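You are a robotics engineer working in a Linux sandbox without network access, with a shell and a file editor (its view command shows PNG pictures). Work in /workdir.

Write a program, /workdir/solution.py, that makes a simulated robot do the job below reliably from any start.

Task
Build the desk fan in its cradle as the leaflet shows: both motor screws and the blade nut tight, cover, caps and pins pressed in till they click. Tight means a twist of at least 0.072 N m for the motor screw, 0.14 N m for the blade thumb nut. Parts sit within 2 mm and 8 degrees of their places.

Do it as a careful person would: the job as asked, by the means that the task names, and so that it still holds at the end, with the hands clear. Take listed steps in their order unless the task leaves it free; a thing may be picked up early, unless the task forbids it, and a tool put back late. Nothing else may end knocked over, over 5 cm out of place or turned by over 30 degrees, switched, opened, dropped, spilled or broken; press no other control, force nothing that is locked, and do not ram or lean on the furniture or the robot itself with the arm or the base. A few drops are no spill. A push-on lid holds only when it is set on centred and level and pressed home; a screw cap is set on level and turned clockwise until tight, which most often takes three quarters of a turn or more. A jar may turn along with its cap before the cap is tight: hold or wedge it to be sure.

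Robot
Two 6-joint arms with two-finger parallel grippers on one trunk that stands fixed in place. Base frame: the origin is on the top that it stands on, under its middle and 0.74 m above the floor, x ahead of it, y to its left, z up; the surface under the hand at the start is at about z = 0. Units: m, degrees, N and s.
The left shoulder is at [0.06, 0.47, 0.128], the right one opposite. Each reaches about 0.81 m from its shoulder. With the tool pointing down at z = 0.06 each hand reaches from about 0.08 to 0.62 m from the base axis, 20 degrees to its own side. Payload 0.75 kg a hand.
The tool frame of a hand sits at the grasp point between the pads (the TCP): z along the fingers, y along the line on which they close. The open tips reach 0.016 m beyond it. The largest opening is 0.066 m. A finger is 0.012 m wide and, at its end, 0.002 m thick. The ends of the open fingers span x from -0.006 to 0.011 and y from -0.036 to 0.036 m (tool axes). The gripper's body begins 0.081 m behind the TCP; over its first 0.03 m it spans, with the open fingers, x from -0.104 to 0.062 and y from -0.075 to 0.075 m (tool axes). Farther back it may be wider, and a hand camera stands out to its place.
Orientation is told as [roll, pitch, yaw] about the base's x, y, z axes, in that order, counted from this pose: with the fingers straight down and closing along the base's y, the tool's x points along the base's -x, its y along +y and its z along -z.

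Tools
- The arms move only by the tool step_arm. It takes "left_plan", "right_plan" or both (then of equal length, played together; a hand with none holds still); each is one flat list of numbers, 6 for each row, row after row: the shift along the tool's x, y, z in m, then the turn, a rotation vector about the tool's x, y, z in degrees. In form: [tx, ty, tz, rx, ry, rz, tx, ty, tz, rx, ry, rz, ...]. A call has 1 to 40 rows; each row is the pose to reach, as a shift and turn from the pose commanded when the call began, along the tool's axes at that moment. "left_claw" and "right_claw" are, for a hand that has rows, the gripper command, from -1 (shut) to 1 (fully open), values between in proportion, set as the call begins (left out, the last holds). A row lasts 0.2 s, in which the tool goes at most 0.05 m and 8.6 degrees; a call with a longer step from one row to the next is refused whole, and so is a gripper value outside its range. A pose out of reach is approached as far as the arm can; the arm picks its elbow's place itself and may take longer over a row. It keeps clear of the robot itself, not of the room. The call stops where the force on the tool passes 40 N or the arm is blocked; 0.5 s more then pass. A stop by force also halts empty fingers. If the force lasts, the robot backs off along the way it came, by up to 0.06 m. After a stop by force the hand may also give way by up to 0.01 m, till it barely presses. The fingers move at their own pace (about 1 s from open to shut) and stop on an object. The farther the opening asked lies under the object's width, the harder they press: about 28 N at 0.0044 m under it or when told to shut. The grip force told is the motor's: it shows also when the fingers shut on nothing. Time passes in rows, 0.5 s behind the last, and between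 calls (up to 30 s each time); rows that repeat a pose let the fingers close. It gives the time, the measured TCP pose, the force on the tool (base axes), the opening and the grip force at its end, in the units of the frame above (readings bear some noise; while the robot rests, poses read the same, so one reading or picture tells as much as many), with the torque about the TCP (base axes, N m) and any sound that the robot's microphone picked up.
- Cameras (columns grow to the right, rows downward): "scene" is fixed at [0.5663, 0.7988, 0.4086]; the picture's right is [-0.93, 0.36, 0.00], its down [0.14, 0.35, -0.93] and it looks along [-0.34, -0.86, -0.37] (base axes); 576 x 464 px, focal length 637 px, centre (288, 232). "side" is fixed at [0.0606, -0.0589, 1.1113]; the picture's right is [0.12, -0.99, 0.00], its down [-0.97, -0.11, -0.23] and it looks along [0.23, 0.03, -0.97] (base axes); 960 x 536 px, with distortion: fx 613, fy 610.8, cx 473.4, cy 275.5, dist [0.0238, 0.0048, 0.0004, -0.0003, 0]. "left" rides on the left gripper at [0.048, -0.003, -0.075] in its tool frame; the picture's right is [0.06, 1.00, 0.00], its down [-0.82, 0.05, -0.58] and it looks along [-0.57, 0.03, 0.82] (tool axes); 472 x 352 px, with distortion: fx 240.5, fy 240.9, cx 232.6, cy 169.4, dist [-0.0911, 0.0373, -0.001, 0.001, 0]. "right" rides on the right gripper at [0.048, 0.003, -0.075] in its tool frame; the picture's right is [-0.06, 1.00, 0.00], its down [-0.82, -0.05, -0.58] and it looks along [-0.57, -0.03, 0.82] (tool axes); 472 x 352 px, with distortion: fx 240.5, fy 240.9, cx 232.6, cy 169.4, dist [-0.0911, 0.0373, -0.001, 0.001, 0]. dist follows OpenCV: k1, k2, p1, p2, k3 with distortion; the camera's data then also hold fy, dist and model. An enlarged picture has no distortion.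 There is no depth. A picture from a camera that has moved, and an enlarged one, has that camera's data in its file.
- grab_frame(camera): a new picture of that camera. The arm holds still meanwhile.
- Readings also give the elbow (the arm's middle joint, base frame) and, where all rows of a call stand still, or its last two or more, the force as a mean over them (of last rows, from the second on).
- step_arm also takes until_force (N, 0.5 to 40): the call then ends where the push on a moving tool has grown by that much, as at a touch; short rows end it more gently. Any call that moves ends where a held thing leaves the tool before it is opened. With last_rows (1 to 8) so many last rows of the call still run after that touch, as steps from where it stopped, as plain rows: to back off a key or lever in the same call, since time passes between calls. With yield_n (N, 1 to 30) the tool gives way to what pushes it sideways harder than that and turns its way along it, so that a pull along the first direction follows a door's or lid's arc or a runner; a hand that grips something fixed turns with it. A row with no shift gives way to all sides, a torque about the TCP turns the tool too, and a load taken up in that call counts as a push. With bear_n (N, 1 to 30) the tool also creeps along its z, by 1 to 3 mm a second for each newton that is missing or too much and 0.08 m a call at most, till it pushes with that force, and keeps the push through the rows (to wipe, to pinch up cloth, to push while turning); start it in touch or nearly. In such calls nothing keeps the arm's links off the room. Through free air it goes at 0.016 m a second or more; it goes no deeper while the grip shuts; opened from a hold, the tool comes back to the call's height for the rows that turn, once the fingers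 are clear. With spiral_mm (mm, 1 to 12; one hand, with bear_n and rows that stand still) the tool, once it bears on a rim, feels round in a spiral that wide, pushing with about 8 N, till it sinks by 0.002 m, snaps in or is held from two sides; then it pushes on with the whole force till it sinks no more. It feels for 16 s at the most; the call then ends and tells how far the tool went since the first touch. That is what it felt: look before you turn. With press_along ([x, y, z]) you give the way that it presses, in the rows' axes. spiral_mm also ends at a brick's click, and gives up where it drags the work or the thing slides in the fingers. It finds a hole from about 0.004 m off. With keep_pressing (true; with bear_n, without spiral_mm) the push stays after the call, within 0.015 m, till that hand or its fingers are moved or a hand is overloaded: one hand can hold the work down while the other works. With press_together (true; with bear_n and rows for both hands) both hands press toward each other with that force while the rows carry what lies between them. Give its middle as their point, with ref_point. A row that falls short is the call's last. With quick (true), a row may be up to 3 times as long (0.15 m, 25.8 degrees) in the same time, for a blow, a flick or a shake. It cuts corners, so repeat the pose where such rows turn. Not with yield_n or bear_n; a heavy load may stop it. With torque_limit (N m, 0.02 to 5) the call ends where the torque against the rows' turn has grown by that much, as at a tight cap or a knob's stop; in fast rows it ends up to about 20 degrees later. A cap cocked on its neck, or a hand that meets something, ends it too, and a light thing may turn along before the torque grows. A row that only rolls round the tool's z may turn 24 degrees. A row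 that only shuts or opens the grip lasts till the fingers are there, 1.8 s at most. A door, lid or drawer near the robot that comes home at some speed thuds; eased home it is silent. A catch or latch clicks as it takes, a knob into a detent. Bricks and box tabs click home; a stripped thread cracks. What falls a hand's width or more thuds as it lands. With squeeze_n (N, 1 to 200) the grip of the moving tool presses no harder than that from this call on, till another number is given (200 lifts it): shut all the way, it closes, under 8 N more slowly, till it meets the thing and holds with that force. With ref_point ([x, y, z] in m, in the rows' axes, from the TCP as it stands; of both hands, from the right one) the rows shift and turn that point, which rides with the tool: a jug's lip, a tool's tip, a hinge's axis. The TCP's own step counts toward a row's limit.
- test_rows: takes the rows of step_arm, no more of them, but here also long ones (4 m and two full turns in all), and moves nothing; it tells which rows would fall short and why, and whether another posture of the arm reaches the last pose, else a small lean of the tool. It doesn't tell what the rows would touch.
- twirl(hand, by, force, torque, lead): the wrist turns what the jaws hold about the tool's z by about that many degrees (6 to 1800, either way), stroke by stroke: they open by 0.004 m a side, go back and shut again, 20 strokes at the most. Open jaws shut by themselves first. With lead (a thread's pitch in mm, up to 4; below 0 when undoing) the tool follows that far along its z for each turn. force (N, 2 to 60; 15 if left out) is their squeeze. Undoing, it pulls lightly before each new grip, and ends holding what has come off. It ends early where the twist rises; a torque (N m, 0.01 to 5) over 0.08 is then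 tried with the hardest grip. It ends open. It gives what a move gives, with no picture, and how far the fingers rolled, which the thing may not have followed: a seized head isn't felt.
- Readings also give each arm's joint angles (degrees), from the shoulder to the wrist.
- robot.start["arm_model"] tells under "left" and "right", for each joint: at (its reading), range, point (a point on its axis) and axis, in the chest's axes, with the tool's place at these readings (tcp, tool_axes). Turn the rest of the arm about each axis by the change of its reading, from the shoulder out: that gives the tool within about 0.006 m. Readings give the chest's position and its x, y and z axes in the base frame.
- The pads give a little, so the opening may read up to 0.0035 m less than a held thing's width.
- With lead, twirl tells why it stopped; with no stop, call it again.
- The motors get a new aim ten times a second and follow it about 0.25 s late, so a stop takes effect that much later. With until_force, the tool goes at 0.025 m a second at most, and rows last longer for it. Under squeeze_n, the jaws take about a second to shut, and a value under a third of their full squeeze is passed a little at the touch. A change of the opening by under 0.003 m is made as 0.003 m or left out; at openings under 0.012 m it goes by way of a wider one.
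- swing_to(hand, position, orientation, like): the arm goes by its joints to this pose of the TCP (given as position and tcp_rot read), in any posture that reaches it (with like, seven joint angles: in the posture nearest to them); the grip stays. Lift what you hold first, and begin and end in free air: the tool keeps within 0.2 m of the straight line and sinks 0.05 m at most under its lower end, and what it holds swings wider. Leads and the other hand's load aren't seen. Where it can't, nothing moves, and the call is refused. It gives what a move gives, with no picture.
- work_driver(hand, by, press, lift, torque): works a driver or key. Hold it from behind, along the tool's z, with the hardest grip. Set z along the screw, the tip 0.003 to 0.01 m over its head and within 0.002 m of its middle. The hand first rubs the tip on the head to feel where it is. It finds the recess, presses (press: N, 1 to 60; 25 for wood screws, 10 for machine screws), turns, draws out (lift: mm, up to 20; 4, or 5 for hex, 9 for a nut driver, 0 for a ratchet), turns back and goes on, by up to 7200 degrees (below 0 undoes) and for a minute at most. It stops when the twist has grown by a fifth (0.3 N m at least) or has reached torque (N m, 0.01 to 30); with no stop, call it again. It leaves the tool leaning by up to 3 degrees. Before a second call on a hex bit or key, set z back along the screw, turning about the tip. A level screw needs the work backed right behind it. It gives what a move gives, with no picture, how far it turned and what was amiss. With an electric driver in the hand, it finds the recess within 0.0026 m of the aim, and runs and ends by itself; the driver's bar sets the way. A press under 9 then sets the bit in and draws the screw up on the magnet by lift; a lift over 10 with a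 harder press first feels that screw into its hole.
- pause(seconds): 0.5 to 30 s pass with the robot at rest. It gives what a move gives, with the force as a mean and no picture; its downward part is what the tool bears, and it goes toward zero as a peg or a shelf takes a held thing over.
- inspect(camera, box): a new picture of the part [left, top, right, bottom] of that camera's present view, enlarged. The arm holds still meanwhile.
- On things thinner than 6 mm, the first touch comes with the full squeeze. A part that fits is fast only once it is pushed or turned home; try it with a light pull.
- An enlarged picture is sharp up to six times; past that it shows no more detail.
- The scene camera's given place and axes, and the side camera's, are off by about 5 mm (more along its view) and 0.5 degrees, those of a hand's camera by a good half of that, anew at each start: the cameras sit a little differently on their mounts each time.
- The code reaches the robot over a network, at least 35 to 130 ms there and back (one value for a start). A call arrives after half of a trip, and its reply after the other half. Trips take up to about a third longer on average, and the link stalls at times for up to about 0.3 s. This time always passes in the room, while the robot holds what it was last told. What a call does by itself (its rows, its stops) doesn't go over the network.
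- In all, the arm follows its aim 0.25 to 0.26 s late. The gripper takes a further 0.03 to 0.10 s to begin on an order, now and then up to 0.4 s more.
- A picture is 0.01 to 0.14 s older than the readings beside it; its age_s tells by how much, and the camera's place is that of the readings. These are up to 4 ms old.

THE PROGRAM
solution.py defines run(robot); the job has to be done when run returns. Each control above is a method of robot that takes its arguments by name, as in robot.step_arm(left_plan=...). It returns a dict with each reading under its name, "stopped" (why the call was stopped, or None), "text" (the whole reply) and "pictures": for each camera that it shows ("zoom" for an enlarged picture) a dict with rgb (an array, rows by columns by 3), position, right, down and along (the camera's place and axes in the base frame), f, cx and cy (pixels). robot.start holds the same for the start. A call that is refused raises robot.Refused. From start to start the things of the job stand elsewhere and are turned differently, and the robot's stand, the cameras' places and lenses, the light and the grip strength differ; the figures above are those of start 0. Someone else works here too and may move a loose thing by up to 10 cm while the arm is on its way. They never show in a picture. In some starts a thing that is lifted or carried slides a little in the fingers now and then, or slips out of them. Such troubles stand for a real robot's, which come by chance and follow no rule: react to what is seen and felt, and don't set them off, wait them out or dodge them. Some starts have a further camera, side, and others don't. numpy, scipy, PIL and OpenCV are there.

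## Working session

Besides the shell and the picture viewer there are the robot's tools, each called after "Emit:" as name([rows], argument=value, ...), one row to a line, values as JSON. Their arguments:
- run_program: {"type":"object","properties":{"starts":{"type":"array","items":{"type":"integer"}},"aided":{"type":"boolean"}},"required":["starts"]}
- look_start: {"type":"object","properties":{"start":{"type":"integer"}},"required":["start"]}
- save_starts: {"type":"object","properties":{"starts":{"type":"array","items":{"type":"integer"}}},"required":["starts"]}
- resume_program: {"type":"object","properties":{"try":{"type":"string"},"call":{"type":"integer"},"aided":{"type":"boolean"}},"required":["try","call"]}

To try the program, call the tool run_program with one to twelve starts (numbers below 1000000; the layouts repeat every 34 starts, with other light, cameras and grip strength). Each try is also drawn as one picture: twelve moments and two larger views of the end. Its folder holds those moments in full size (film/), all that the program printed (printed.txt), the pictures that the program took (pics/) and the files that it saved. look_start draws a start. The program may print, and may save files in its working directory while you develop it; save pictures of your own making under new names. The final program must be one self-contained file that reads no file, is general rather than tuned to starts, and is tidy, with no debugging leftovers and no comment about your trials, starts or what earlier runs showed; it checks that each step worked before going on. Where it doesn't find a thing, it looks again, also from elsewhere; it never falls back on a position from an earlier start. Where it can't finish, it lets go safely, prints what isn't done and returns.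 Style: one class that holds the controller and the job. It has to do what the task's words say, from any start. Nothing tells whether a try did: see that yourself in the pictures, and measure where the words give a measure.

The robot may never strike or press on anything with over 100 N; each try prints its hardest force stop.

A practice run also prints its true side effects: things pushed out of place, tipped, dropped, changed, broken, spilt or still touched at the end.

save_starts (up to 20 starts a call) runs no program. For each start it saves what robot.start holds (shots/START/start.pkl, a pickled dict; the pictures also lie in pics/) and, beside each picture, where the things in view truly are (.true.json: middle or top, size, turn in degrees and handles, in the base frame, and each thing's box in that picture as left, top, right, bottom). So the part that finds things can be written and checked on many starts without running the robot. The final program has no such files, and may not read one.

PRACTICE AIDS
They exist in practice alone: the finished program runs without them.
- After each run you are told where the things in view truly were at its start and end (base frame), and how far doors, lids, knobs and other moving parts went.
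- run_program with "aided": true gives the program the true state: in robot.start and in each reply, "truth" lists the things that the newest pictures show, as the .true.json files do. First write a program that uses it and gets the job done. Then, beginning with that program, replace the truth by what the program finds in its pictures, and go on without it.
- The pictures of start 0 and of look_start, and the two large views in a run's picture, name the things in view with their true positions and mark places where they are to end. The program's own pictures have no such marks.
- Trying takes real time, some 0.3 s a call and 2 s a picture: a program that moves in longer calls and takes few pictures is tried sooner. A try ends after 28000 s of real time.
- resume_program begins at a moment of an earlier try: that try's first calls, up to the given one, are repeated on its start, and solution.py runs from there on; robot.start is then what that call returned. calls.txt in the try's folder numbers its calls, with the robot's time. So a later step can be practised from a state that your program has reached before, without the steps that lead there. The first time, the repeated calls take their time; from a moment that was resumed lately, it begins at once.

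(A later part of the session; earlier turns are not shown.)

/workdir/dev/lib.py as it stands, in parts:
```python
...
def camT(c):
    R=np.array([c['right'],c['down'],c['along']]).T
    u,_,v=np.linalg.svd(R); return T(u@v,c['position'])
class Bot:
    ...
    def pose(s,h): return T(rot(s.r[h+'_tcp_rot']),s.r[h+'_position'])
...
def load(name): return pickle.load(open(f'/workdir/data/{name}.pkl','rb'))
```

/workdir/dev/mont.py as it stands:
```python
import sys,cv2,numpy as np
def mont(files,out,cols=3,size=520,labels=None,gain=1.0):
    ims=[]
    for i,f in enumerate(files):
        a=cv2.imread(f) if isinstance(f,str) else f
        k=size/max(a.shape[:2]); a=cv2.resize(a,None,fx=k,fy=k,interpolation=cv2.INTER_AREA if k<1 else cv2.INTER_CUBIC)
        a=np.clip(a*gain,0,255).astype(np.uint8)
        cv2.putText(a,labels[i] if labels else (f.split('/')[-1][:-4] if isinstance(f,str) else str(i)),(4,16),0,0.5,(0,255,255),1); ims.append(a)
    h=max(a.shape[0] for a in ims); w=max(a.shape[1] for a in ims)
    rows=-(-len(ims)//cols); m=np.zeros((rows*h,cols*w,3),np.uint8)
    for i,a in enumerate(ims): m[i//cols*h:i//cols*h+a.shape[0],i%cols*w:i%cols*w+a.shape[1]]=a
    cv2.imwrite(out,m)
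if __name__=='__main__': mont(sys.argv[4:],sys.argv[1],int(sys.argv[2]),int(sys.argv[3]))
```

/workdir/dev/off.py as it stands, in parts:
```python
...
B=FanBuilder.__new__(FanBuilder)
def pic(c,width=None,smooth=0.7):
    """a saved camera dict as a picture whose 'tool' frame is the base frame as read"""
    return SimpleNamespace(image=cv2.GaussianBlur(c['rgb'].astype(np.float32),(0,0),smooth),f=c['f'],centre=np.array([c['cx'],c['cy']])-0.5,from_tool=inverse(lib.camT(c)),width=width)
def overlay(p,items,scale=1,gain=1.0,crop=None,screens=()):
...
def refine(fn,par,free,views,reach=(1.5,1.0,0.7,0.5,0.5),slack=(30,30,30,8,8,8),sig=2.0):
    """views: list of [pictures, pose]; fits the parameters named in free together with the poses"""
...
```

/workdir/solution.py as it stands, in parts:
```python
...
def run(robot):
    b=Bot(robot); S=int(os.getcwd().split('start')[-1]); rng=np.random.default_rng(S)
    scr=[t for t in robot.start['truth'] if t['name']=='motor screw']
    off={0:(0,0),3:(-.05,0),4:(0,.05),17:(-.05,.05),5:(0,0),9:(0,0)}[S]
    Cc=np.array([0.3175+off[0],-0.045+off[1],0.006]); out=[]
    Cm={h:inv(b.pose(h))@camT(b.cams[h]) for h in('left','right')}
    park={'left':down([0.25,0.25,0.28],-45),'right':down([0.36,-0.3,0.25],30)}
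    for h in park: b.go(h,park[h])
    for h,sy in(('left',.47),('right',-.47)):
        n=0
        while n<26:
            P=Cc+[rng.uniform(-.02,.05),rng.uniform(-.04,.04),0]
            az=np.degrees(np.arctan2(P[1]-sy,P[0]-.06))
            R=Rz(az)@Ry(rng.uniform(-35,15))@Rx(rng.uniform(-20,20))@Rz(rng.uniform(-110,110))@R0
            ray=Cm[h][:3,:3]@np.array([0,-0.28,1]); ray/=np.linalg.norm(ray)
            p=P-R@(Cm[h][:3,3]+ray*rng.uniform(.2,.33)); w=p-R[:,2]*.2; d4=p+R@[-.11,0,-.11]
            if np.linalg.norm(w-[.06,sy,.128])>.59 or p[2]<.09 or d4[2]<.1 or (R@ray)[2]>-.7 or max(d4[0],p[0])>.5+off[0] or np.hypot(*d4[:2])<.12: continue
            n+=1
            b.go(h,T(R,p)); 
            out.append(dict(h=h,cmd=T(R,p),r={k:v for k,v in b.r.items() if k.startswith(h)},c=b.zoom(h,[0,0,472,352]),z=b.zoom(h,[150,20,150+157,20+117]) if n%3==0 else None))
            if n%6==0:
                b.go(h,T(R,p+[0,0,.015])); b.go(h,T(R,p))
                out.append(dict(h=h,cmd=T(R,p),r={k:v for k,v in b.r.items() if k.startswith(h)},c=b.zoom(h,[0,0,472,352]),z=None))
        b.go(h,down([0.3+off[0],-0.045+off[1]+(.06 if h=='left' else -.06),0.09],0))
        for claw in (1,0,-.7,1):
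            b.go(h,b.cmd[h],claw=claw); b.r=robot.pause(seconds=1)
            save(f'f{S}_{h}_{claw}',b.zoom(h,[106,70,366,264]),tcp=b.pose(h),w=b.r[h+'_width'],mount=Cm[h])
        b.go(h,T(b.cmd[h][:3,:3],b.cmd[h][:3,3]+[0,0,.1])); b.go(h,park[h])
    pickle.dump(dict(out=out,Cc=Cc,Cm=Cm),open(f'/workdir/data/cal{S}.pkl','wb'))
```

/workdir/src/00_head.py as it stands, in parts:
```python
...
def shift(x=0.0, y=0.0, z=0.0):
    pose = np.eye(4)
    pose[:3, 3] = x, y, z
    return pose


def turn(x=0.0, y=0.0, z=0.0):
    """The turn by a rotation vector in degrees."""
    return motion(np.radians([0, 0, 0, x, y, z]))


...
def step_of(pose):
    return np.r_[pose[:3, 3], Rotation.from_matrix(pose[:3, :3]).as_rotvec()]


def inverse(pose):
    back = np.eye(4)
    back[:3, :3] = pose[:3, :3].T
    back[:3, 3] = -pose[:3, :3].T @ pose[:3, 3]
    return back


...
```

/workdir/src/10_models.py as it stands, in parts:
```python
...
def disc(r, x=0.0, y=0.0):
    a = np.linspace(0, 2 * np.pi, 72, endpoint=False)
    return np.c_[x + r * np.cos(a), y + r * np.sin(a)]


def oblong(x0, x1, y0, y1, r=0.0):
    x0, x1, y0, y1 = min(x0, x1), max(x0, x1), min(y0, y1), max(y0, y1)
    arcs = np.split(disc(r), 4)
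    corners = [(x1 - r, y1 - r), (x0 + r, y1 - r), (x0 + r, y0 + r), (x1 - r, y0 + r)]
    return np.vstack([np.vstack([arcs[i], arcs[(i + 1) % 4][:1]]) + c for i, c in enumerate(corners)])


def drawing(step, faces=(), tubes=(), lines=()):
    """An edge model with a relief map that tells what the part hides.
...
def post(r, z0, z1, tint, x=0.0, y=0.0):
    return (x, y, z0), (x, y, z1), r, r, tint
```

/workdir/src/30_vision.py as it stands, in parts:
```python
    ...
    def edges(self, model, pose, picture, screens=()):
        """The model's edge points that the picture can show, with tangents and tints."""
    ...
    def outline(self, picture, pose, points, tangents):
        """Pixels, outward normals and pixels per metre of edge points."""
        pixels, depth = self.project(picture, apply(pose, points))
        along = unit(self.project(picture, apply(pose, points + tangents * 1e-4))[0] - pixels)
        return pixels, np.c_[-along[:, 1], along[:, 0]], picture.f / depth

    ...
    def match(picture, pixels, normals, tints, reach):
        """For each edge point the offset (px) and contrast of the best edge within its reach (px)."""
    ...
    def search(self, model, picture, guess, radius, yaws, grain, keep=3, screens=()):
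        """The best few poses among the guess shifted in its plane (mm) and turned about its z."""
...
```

```bash
cd /workdir; cat > src/15_tables.py <<'EOF'
# A finger as a wedge of half spaces (x, y from the pad outward, z | limit), a little oversize.
FINGER_WEDGE = np.array([[1, 0, 0.39, 0.0158], [-1, 0, 0.39, 0.0100], [0, -1, -0.09, -0.0002],
                         [0, 1, 0.42, 0.0100], [0, 1, 0, 0.028], [1, 0, 0, 0.032], [0, 0, 1, 0.0172]])


EOF
cat >> dev/off.py <<'EOF'
import inspect as _i
def defaults(fn): return {k:v.default for k,v in _i.signature(fn).parameters.items()}
def handpic(c,mount,width):
    p=pic(c,width); p.from_tool=inverse(mount); p.tool=lib.camT(c)@inverse(mount); return p
EOF
cat > /tmp/t2.py <<'EOF'
import sys; sys.path.insert(0,'/workdir/dev')
from off import *
def cradle(px=80,py=112,pz=6,ix=70.4,iy=99.4,t=7.5,ch=3.5,zt=22,zc=15,ex=39.5,ey=68,rx=132.5,rw=16,rl=117.5,rz=6,r=7,zp=30,rh=3.5,sp=40):
    f=[(pz,LIGHT,oblong(-px,px,-py,py)),(rz,LIGHT,oblong(rx-rw,rx+rw,-rl,rl))]; tubes=[]
    for a in(1,-1):
        for b in(1,-1):
            def ell(g):
                L=np.array([(ix+t,ey),(ix+t,iy+t),(ex,iy+t),(ex,iy+g),(ix+g,iy+g),(ix+g,ey)])*(a,b); return L[::a*b]
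            f+=[(pz,DARK,ell(0)),(zc,None,ell(0)),(zt,DARK,ell(ch))]
    for y in np.arange(-2.5,3)*sp:
        f.append((zp,None,disc(r,rx,y))); f.append((rz,DARK,disc(r,rx,y))); tubes.append(post(r,rz,zp,DARK,rx,y))
    return drawing(2.5,f,tubes)
def find(m,p,X0,rng=3):
    best=None
    for rx,ry in [(0,0),(3,0),(-3,0),(0,3),(0,-3),(3,3),(-3,3),(3,-3),(-3,-3)]:
        X=turn(rx,ry,0)@X0
        for g in B.search(m,p,X,20,(-6,-4,-2,0,2,4,6),2.5,keep=1):
            r=B.fit(m,[p],g,(20,20,20,5,5,5),7); r=B.fit(m,[p],r.pose,(20,20,20,5,5,5),3)
            if best is None or r.count>best.count: best=r
    return best
if __name__=='__main__':
    m=cradle(); views=[]
    D=pickle.load(open('/workdir/data/cal0.pkl','rb'))
    for o in D['out'][::4]:
        p=handpic(o['c'],D['Cm'][o['h']],.066); X0=inverse(p.tool)@shift(*D['Cc'][:2])
        r=find(m,p,X0); views.append([[p],r.pose]); print(o['h'],round(r.share,2),int(r.count),np.degrees(step_of(r.pose@inverse(X0))[3:]),step_of(r.pose@inverse(X0))[:3]*1000)
    p=pic(lib.load('mid')); r=find(m,p,shift(.3235,-.0475)); views.append([[p],r.pose])
    par=defaults(cradle)
    par=refine(cradle,par,[k for k in par if k not in('zc','rh','pz','sp')],views,reach=(3,2,1.5,1,.7,.5))
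    m=cradle(**par)
    mont([overlay(v[0][0],[(m,v[1])],scale=2,crop=20) for v in views[1:13:3]],'/workdir/v/a.png',2,700)
EOF
time python3 /tmp/t2.py
```

```text
left 0.69 551 [ 2.817  1.768 -2.032] [-3.626 -2.877 -3.502]
left 0.68 582 [ 3.949  0.799 -0.87 ] [-0.531 -2.111 -1.981]
left 0.71 581 [ 3.303  0.061 -1.775] [ 1.839 -0.082  1.753]
left 0.72 408 [ 4.211 -0.462 -0.975] [ 7.048 -1.167  7.632]
left 0.77 421 [ 3.542  1.844 -1.545] [-2.177  2.358 -0.832]
left 0.75 289 [ 3.606 -2.265 -0.103] [ 0.323  1.025 -1.114]
left 0.41 215 [-3.289  4.263 -2.673] [ 4.455 -7.093 -2.379]
left 0.72 415 [-1.139 -3.658 -0.602] [-0.348  0.     0.363]
right 0.52 303 [-3.906  0.72  -2.297] [ 2.884 -2.241  2.132]
right 0.74 501 [-0.367  3.052 -2.301] [ -0.352 -10.073   2.872]
right 0.77 418 [-0.281  2.688 -2.322] [ 1.584 -8.056  3.559]
right 0.57 329 [ 0.91   2.396 -2.71 ] [ -2.251 -12.135   5.729]
right 0.75 522 [-0.636  3.12  -2.279] [ -0.735 -10.418   3.046]
right 0.61 445 [-2.825  3.132 -2.349] [-1.076 -5.372  1.969]
right 0.74 383 [-2.863  1.339 -2.239] [5.552 0.026 3.781]
px=79.50(0.04), py=111.54(0.05), ix=70.76(0.05), iy=99.79(0.05), t=7.22(0.04), ch=0.67(0.07), zt=21.44(0.10), ex=40.18(0.08), ey=68.11(0.07), rx=132.99(0.06), rw=15.91(0.02), rl=117.78(0.06), rz=3.59(0.12), r=6.78(0.02), zp=30.00(2.00) | share [0.76, 0.69, 0.75, 0.81, 0.82, 0.83, 0.5, 0.8, 0.75, 0.83, 0.84, 0.66, 0.84, 0.68, 0.81, 0.82]
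real	0m14.443s
user	0m14.339s
sys	0m0.389s
```

View /workdir/v/a.png

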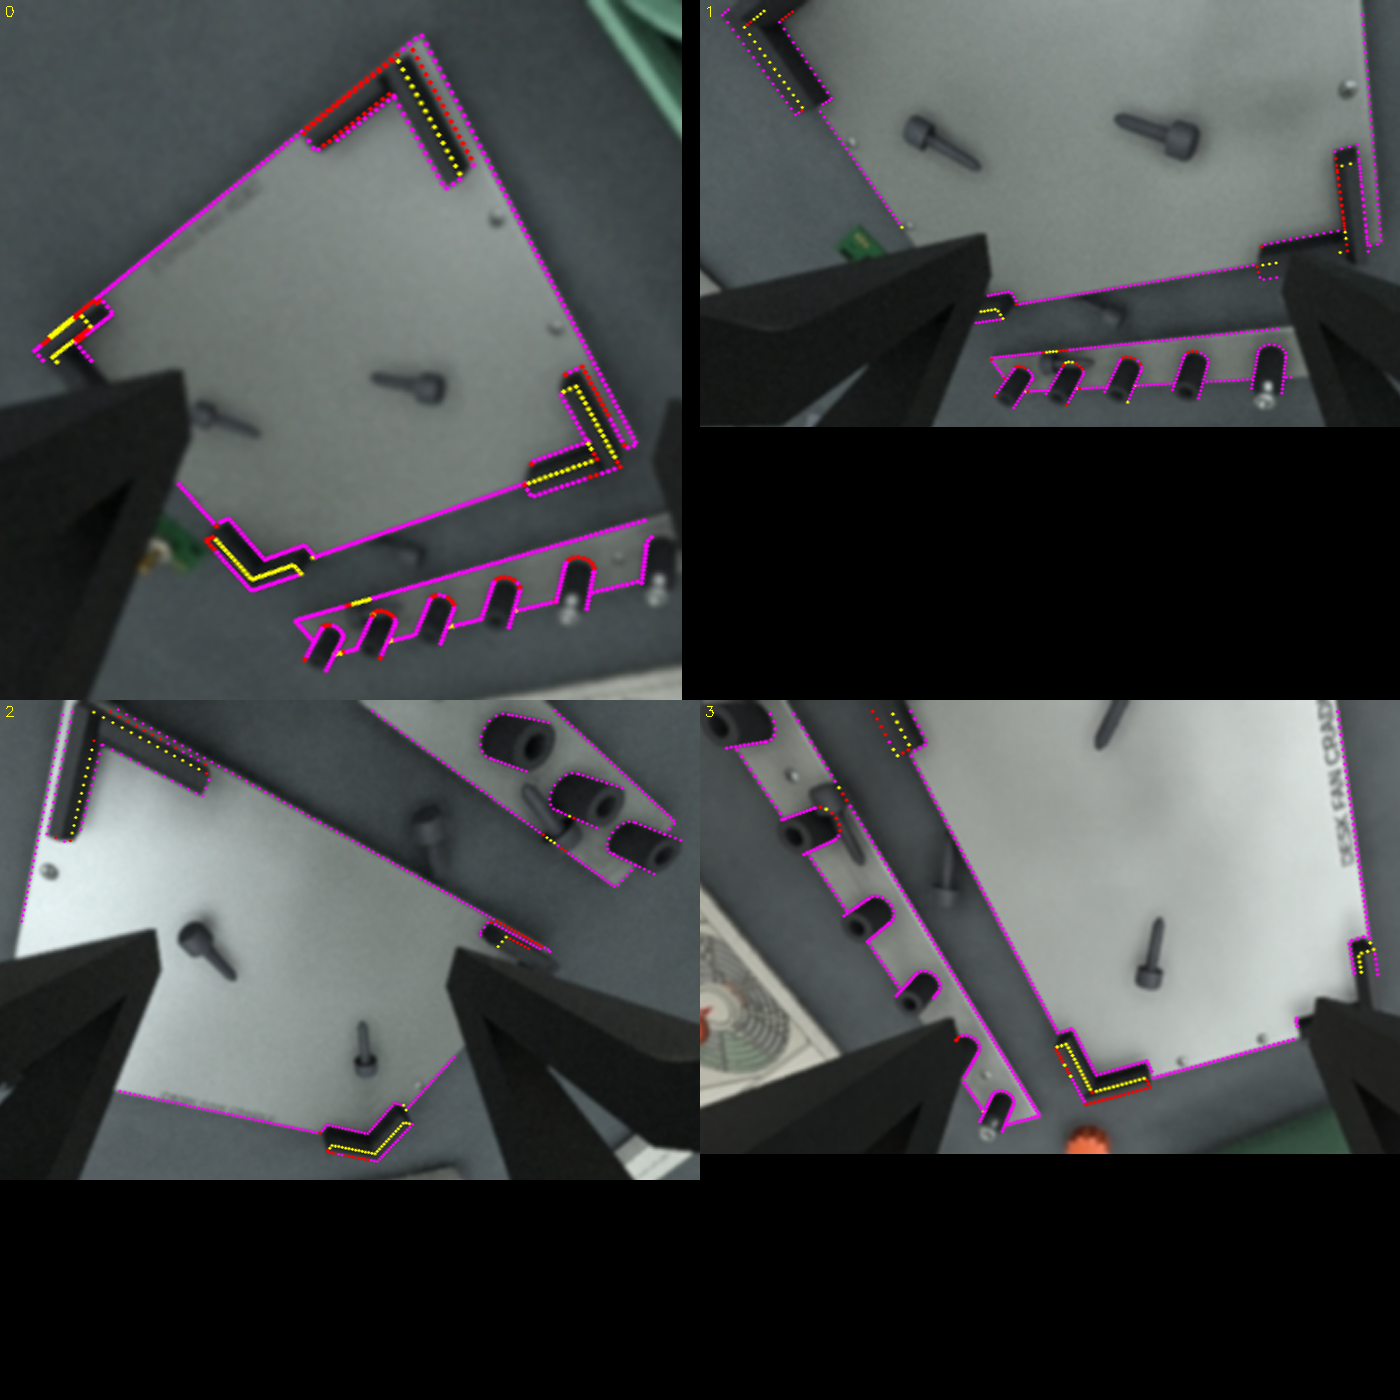

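```bash
cd /workdir; cat > /tmp/t3.py <<'EOF'
import sys; sys.path.insert(0,'/workdir/dev'); sys.path.insert(0,'/tmp')
from off import *
from t2 import find
def cradle(px=79.5,py=111.5,pz=8,ix=70.7,iy=99.7,t=7.2,zt=23.5,zc=17,ex=40,ey=68,rx=133,rw=15.9,rl=117.8,rz=6,r=6.9,zp=30,sp=40,rb=6):
    f=[(pz,LIGHT,oblong(-px,px,-py,py)),(rz,LIGHT,oblong(rx-rw,rx+rw,-rl,rl))]; tubes=[]; lines=[]
    for a in(1,-1):
        for b in(1,-1):
            L=(np.array([(ix+t,ey),(ix+t,iy+t),(ex,iy+t),(ex,iy),(ix,iy),(ix,ey)])*(a,b))
            f+=[(pz,DARK,L[::a*b]),(zc,None,L)]
            lines.append((DARK,*np.c_[L[:3],[zt]*3][::a*b]))
    for y in np.arange(-2.5,3)*sp:
        f.append((zp,None,disc(r,rx,y))); f.append((rb,DARK,disc(r,rx,y))); tubes.append(post(r,rz,zp,DARK,rx,y))
    return drawing(2.5,f,tubes,lines)
if __name__=='__main__':
  m=cradle(); res={}; views=[]
  for S in map(int,sys.argv[1:]):
    D=pickle.load(open(f'/workdir/data/cal{S}.pkl','rb')); L=[]
    for o in D['out']:
        p=handpic(o['c'],D['Cm'][o['h']],.066); X0=inverse(p.tool)@shift(*D['Cc'][:2])
        r=find(m,p,X0); L.append(dict(h=o['h'],tool=p.tool,X=r.pose,grip=r.grip,share=r.share,count=r.count,r=o['r'],cmd=o['cmd'],Cc=D['Cc']))
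        if r.share>.7: views.append([[p],r.pose])
        if o['z'] is not None and r.share>.7:
            z=handpic(o['z'],D['Cm'][o['h']],.066); P,Dd,W=B.edges(m,r.pose,z)
            if len(P)>80:
                u,n,s=B.outline(z,r.pose,P,Dd); of,c=B.match(z,u,n,W,np.full(len(P),3.)); k=(c>6)&(abs(of)<2.5)
                L[-1]['zoff']=np.linalg.lstsq(n[k],of[k],rcond=None)[0]
    print(S,np.round([x['share'] for x in L],2)); print('zoom offset px',np.median([x['zoff'] for x in L if 'zoff' in x],0))
    pickle.dump(L,open(f'/workdir/data/calfit{S}.pkl','wb'))
  par=defaults(cradle); refine(cradle,par,[k for k in par if k not in('zc','pz','sp','zp')],views[::3],reach=(1.5,1,.7,.5))
EOF
(python3 /tmp/t3.py 0 3 > /tmp/o1 &  python3 /tmp/t3.py 4 17 > /tmp/o2; wait); cat /tmp/o1 /tmp/o2 | cut -c1-420
```

```text
0 [0.84 0.8  0.88 0.94 0.76 0.84 0.85 0.6  0.8  0.93 0.89 0.8  0.89 0.9  0.77 0.86 0.91 0.88 0.88 0.95 0.95 0.8  0.9  0.92 0.78 0.89 0.86 0.85 0.87 0.89 0.86
 0.8  0.86 0.82 0.86 0.93 0.91 0.86 0.75 0.9  0.9  0.79 0.92 0.92 0.71 0.87 0.83 0.84 0.9  0.82 0.79 0.77 0.81 0.8  0.83 0.86 0.91 0.91 0.89 0.89]
zoom offset px [ 0.244 -0.427]
3 [0.88 0.81 0.82 0.82 0.82 0.92 0.92 0.83 0.86 0.75 0.9  0.83 0.91 0.89 0.88 0.9  0.85 0.78 0.88 0.85 0.85 0.94 0.9  0.78 0.85 0.87 0.57 0.58 0.88 0.73 0.93
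 0.84 0.89 0.88 0.84 0.82 0.81 0.79 0.74 0.81 0.94 0.9  0.94 0.93 0.95 0.81 0.81 0.88 0.9  0.91 0.92 0.84 0.95 0.78 0.93 0.73 0.83 0.83 0.92 0.93]
zoom offset px [-0.318  0.263]
px=79.58(0.03), py=111.57(0.05), ix=70.82(0.04), iy=99.96(0.05), t=6.82(0.03), zt=24.31(0.07), ex=40.36(0.07), ey=68.36(0.07), rx=132.99(0.05), rw=16.20(0.02), rl=117.95(0.06), rz=5.46(0.07), r=6.77(0.02), rb=6.85(0.08) | share [0.9, 0.96, 0.9, 0.96, 0.94, 0.94, 0.94, 0.89, 0.91, 0.9, 0.79, 0.92, 0.86, 0.91, 0.93, 0.85, 0.82, 0.81, 0.86, 0.9, 0.81, 0.82, 0.9, 0.92, 0.92, 0.9, 0.87, 0.95, 0.95, 0.94, 0.83, 0.82, 0.79,
4 [0.85 0.97 0.93 0.88 0.92 0.92 0.93 0.92 0.91 0.91 0.89 0.87 0.88 0.87 0.97 0.91 0.79 0.88 0.89 0.91 0.92 0.99 0.91 0.69 0.74 0.79 0.71 0.72 0.82 0.75 0.74
 0.82 0.89 0.83 0.83 0.78 0.78 0.74 0.77 0.86 0.76 0.83 0.92 0.9  0.83 0.79 0.92 0.83 0.81 0.84 0.83 0.85 0.89 0.86 0.84 0.88 0.77 0.8  0.84 0.78]
zoom offset px [ 0.184 -0.591]
17 [0.91 0.9  0.95 0.87 0.82 0.86 0.87 0.89 0.92 0.87 0.85 0.88 0.9  0.91 0.8  0.9  0.92 0.68 0.83 0.92 0.92 0.94 0.96 0.76 0.87 0.92 0.91 0.86 0.9  0.83 0.94
 0.93 0.93 0.93 0.9  0.85 0.86 0.93 0.86 0.92 0.93 0.88 0.89 0.92 0.87 0.94 0.97 0.87 0.93 0.87 0.86 0.91 0.87 0.87 0.89 0.94 0.89 0.87 0.9  0.79]
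zoom offset px [-0.156  0.487]
px=79.47(0.04), py=111.52(0.05), ix=70.84(0.04), iy=99.97(0.05), t=6.85(0.04), zt=24.09(0.07), ex=40.39(0.07), ey=68.40(0.07), rx=133.14(0.05), rw=16.09(0.02), rl=118.09(0.07), rz=4.93(0.08), r=6.75(0.02), rb=6.59(0.09) | share [0.93, 0.89, 0.92, 0.92, 0.87, 0.91, 0.89, 0.99, 0.8, 0.79, 0.87, 0.83, 0.87, 0.91, 0.96, 0.95, 0.84, 0.95, 0.95, 0.85, 0.87, 0.83, 0.9, 0.91, 0.92, 0.96, 0.92, 0.85, 0.93, 0.84, 0.93, 0.74, 0
```

```bash
cd /workdir; ls; ls src dev data runs | head -150
```

```text
data
dev
pics
runs
shots
solution.py
src
start0
v
data:
batt_a.pkl
batt_a.png
batt_b.pkl
batt_b.png
board_a.pkl
board_a.png
board_b.pkl
board_b.png
cal0.pkl
cal17.pkl
cal3.pkl
cal4.pkl
calfit0.pkl
calfit17.pkl
calfit3.pkl
calfit4.pkl
cover_a.pkl
cover_a.png
cover_b.pkl
cover_b.png
drv.pkl
drv.png
f0_left_-0.7.pkl
f0_left_-0.7.png
f0_left_0.pkl
f0_left_0.png
f0_left_1.pkl
f0_left_1.png
f0_right_-0.7.pkl
f0_right_-0.7.png
f0_right_0.pkl
f0_right_0.png
f0_right_1.pkl
f0_right_1.png
f17_left_-0.7.pkl
f17_left_-0.7.png
f17_left_0.pkl
f17_left_0.png
f17_left_1.pkl
f17_left_1.png
f17_right_-0.7.pkl
f17_right_-0.7.png
f17_right_0.pkl
f17_right_0.png
f17_right_1.pkl
f17_right_1.png
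f3_left_-0.7.pkl
f3_left_-0.7.png
f3_left_0.pkl
f3_left_0.png
f3_left_1.pkl
f3_left_1.png
f3_right_-0.7.pkl
f3_right_-0.7.png
f3_right_0.pkl
f3_right_0.png
f3_right_1.pkl
f3_right_1.png
f4_left_-0.7.pkl
f4_left_-0.7.png
f4_left_0.pkl
f4_left_0.png
f4_left_1.pkl
f4_left_1.png
f4_right_-0.7.pkl
f4_right_-0.7.png
f4_right_0.pkl
f4_right_0.png
f4_right_1.pkl
f4_right_1.png
fing_left_-0.5.pkl
fing_left_-0.5.png
fing_left_-0.8.pkl
fing_left_-0.8.png
fing_left_-1.pkl
fing_left_-1.png
fing_left_0.5.pkl
fing_left_0.5.png
fing_left_0.pkl
fing_left_0.png
fing_left_1.pkl
fing_left_1.png
fing_right_-0.5.pkl
fing_right_-0.5.png
fing_right_-0.8.pkl
fing_right_-0.8.png
fing_right_-1.pkl
fing_right_-1.png
fing_right_0.5.pkl
fing_right_0.5.png
fing_right_0.pkl
fing_right_0.png
fing_right_1.pkl
fing_right_1.png
grip-111_-1.pkl
grip-111_-1.png
grip-111_0.pkl
grip-111_0.png
grip-111_1.pkl
grip-111_1.png
grip-21_-1.pkl
grip-21_-1.png
grip-21_1.pkl
grip-21_1.png
guard_a.pkl
guard_a.png
guard_b.pkl
guard_b.png
hcap_a.pkl
hcap_a.png
hcap_b.pkl
hcap_b.png
hous_a.pkl
hous_a.png
hous_b.pkl
hous_b.png
leaf.pkl
leaf.png
mid.pkl
mid.png
motor_a.pkl
motor_a.png
motor_b.pkl
motor_b.png
nut_a.pkl
nut_a.png
nut_b.pkl
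nut_b.png
pin_a.pkl
pin_a.png
rack_a.pkl
rack_a.png
rotor_a.pkl
rotor_a.png
rotor_b.pkl
rotor_b.png
screw_a.pkl
screw_a.png
side0.pkl
side0.png
wcap_a.pkl
wcap_a.png
wcap_b.pkl
wcap_b.png

dev:
__pycache__
lib.py
meas.py
```

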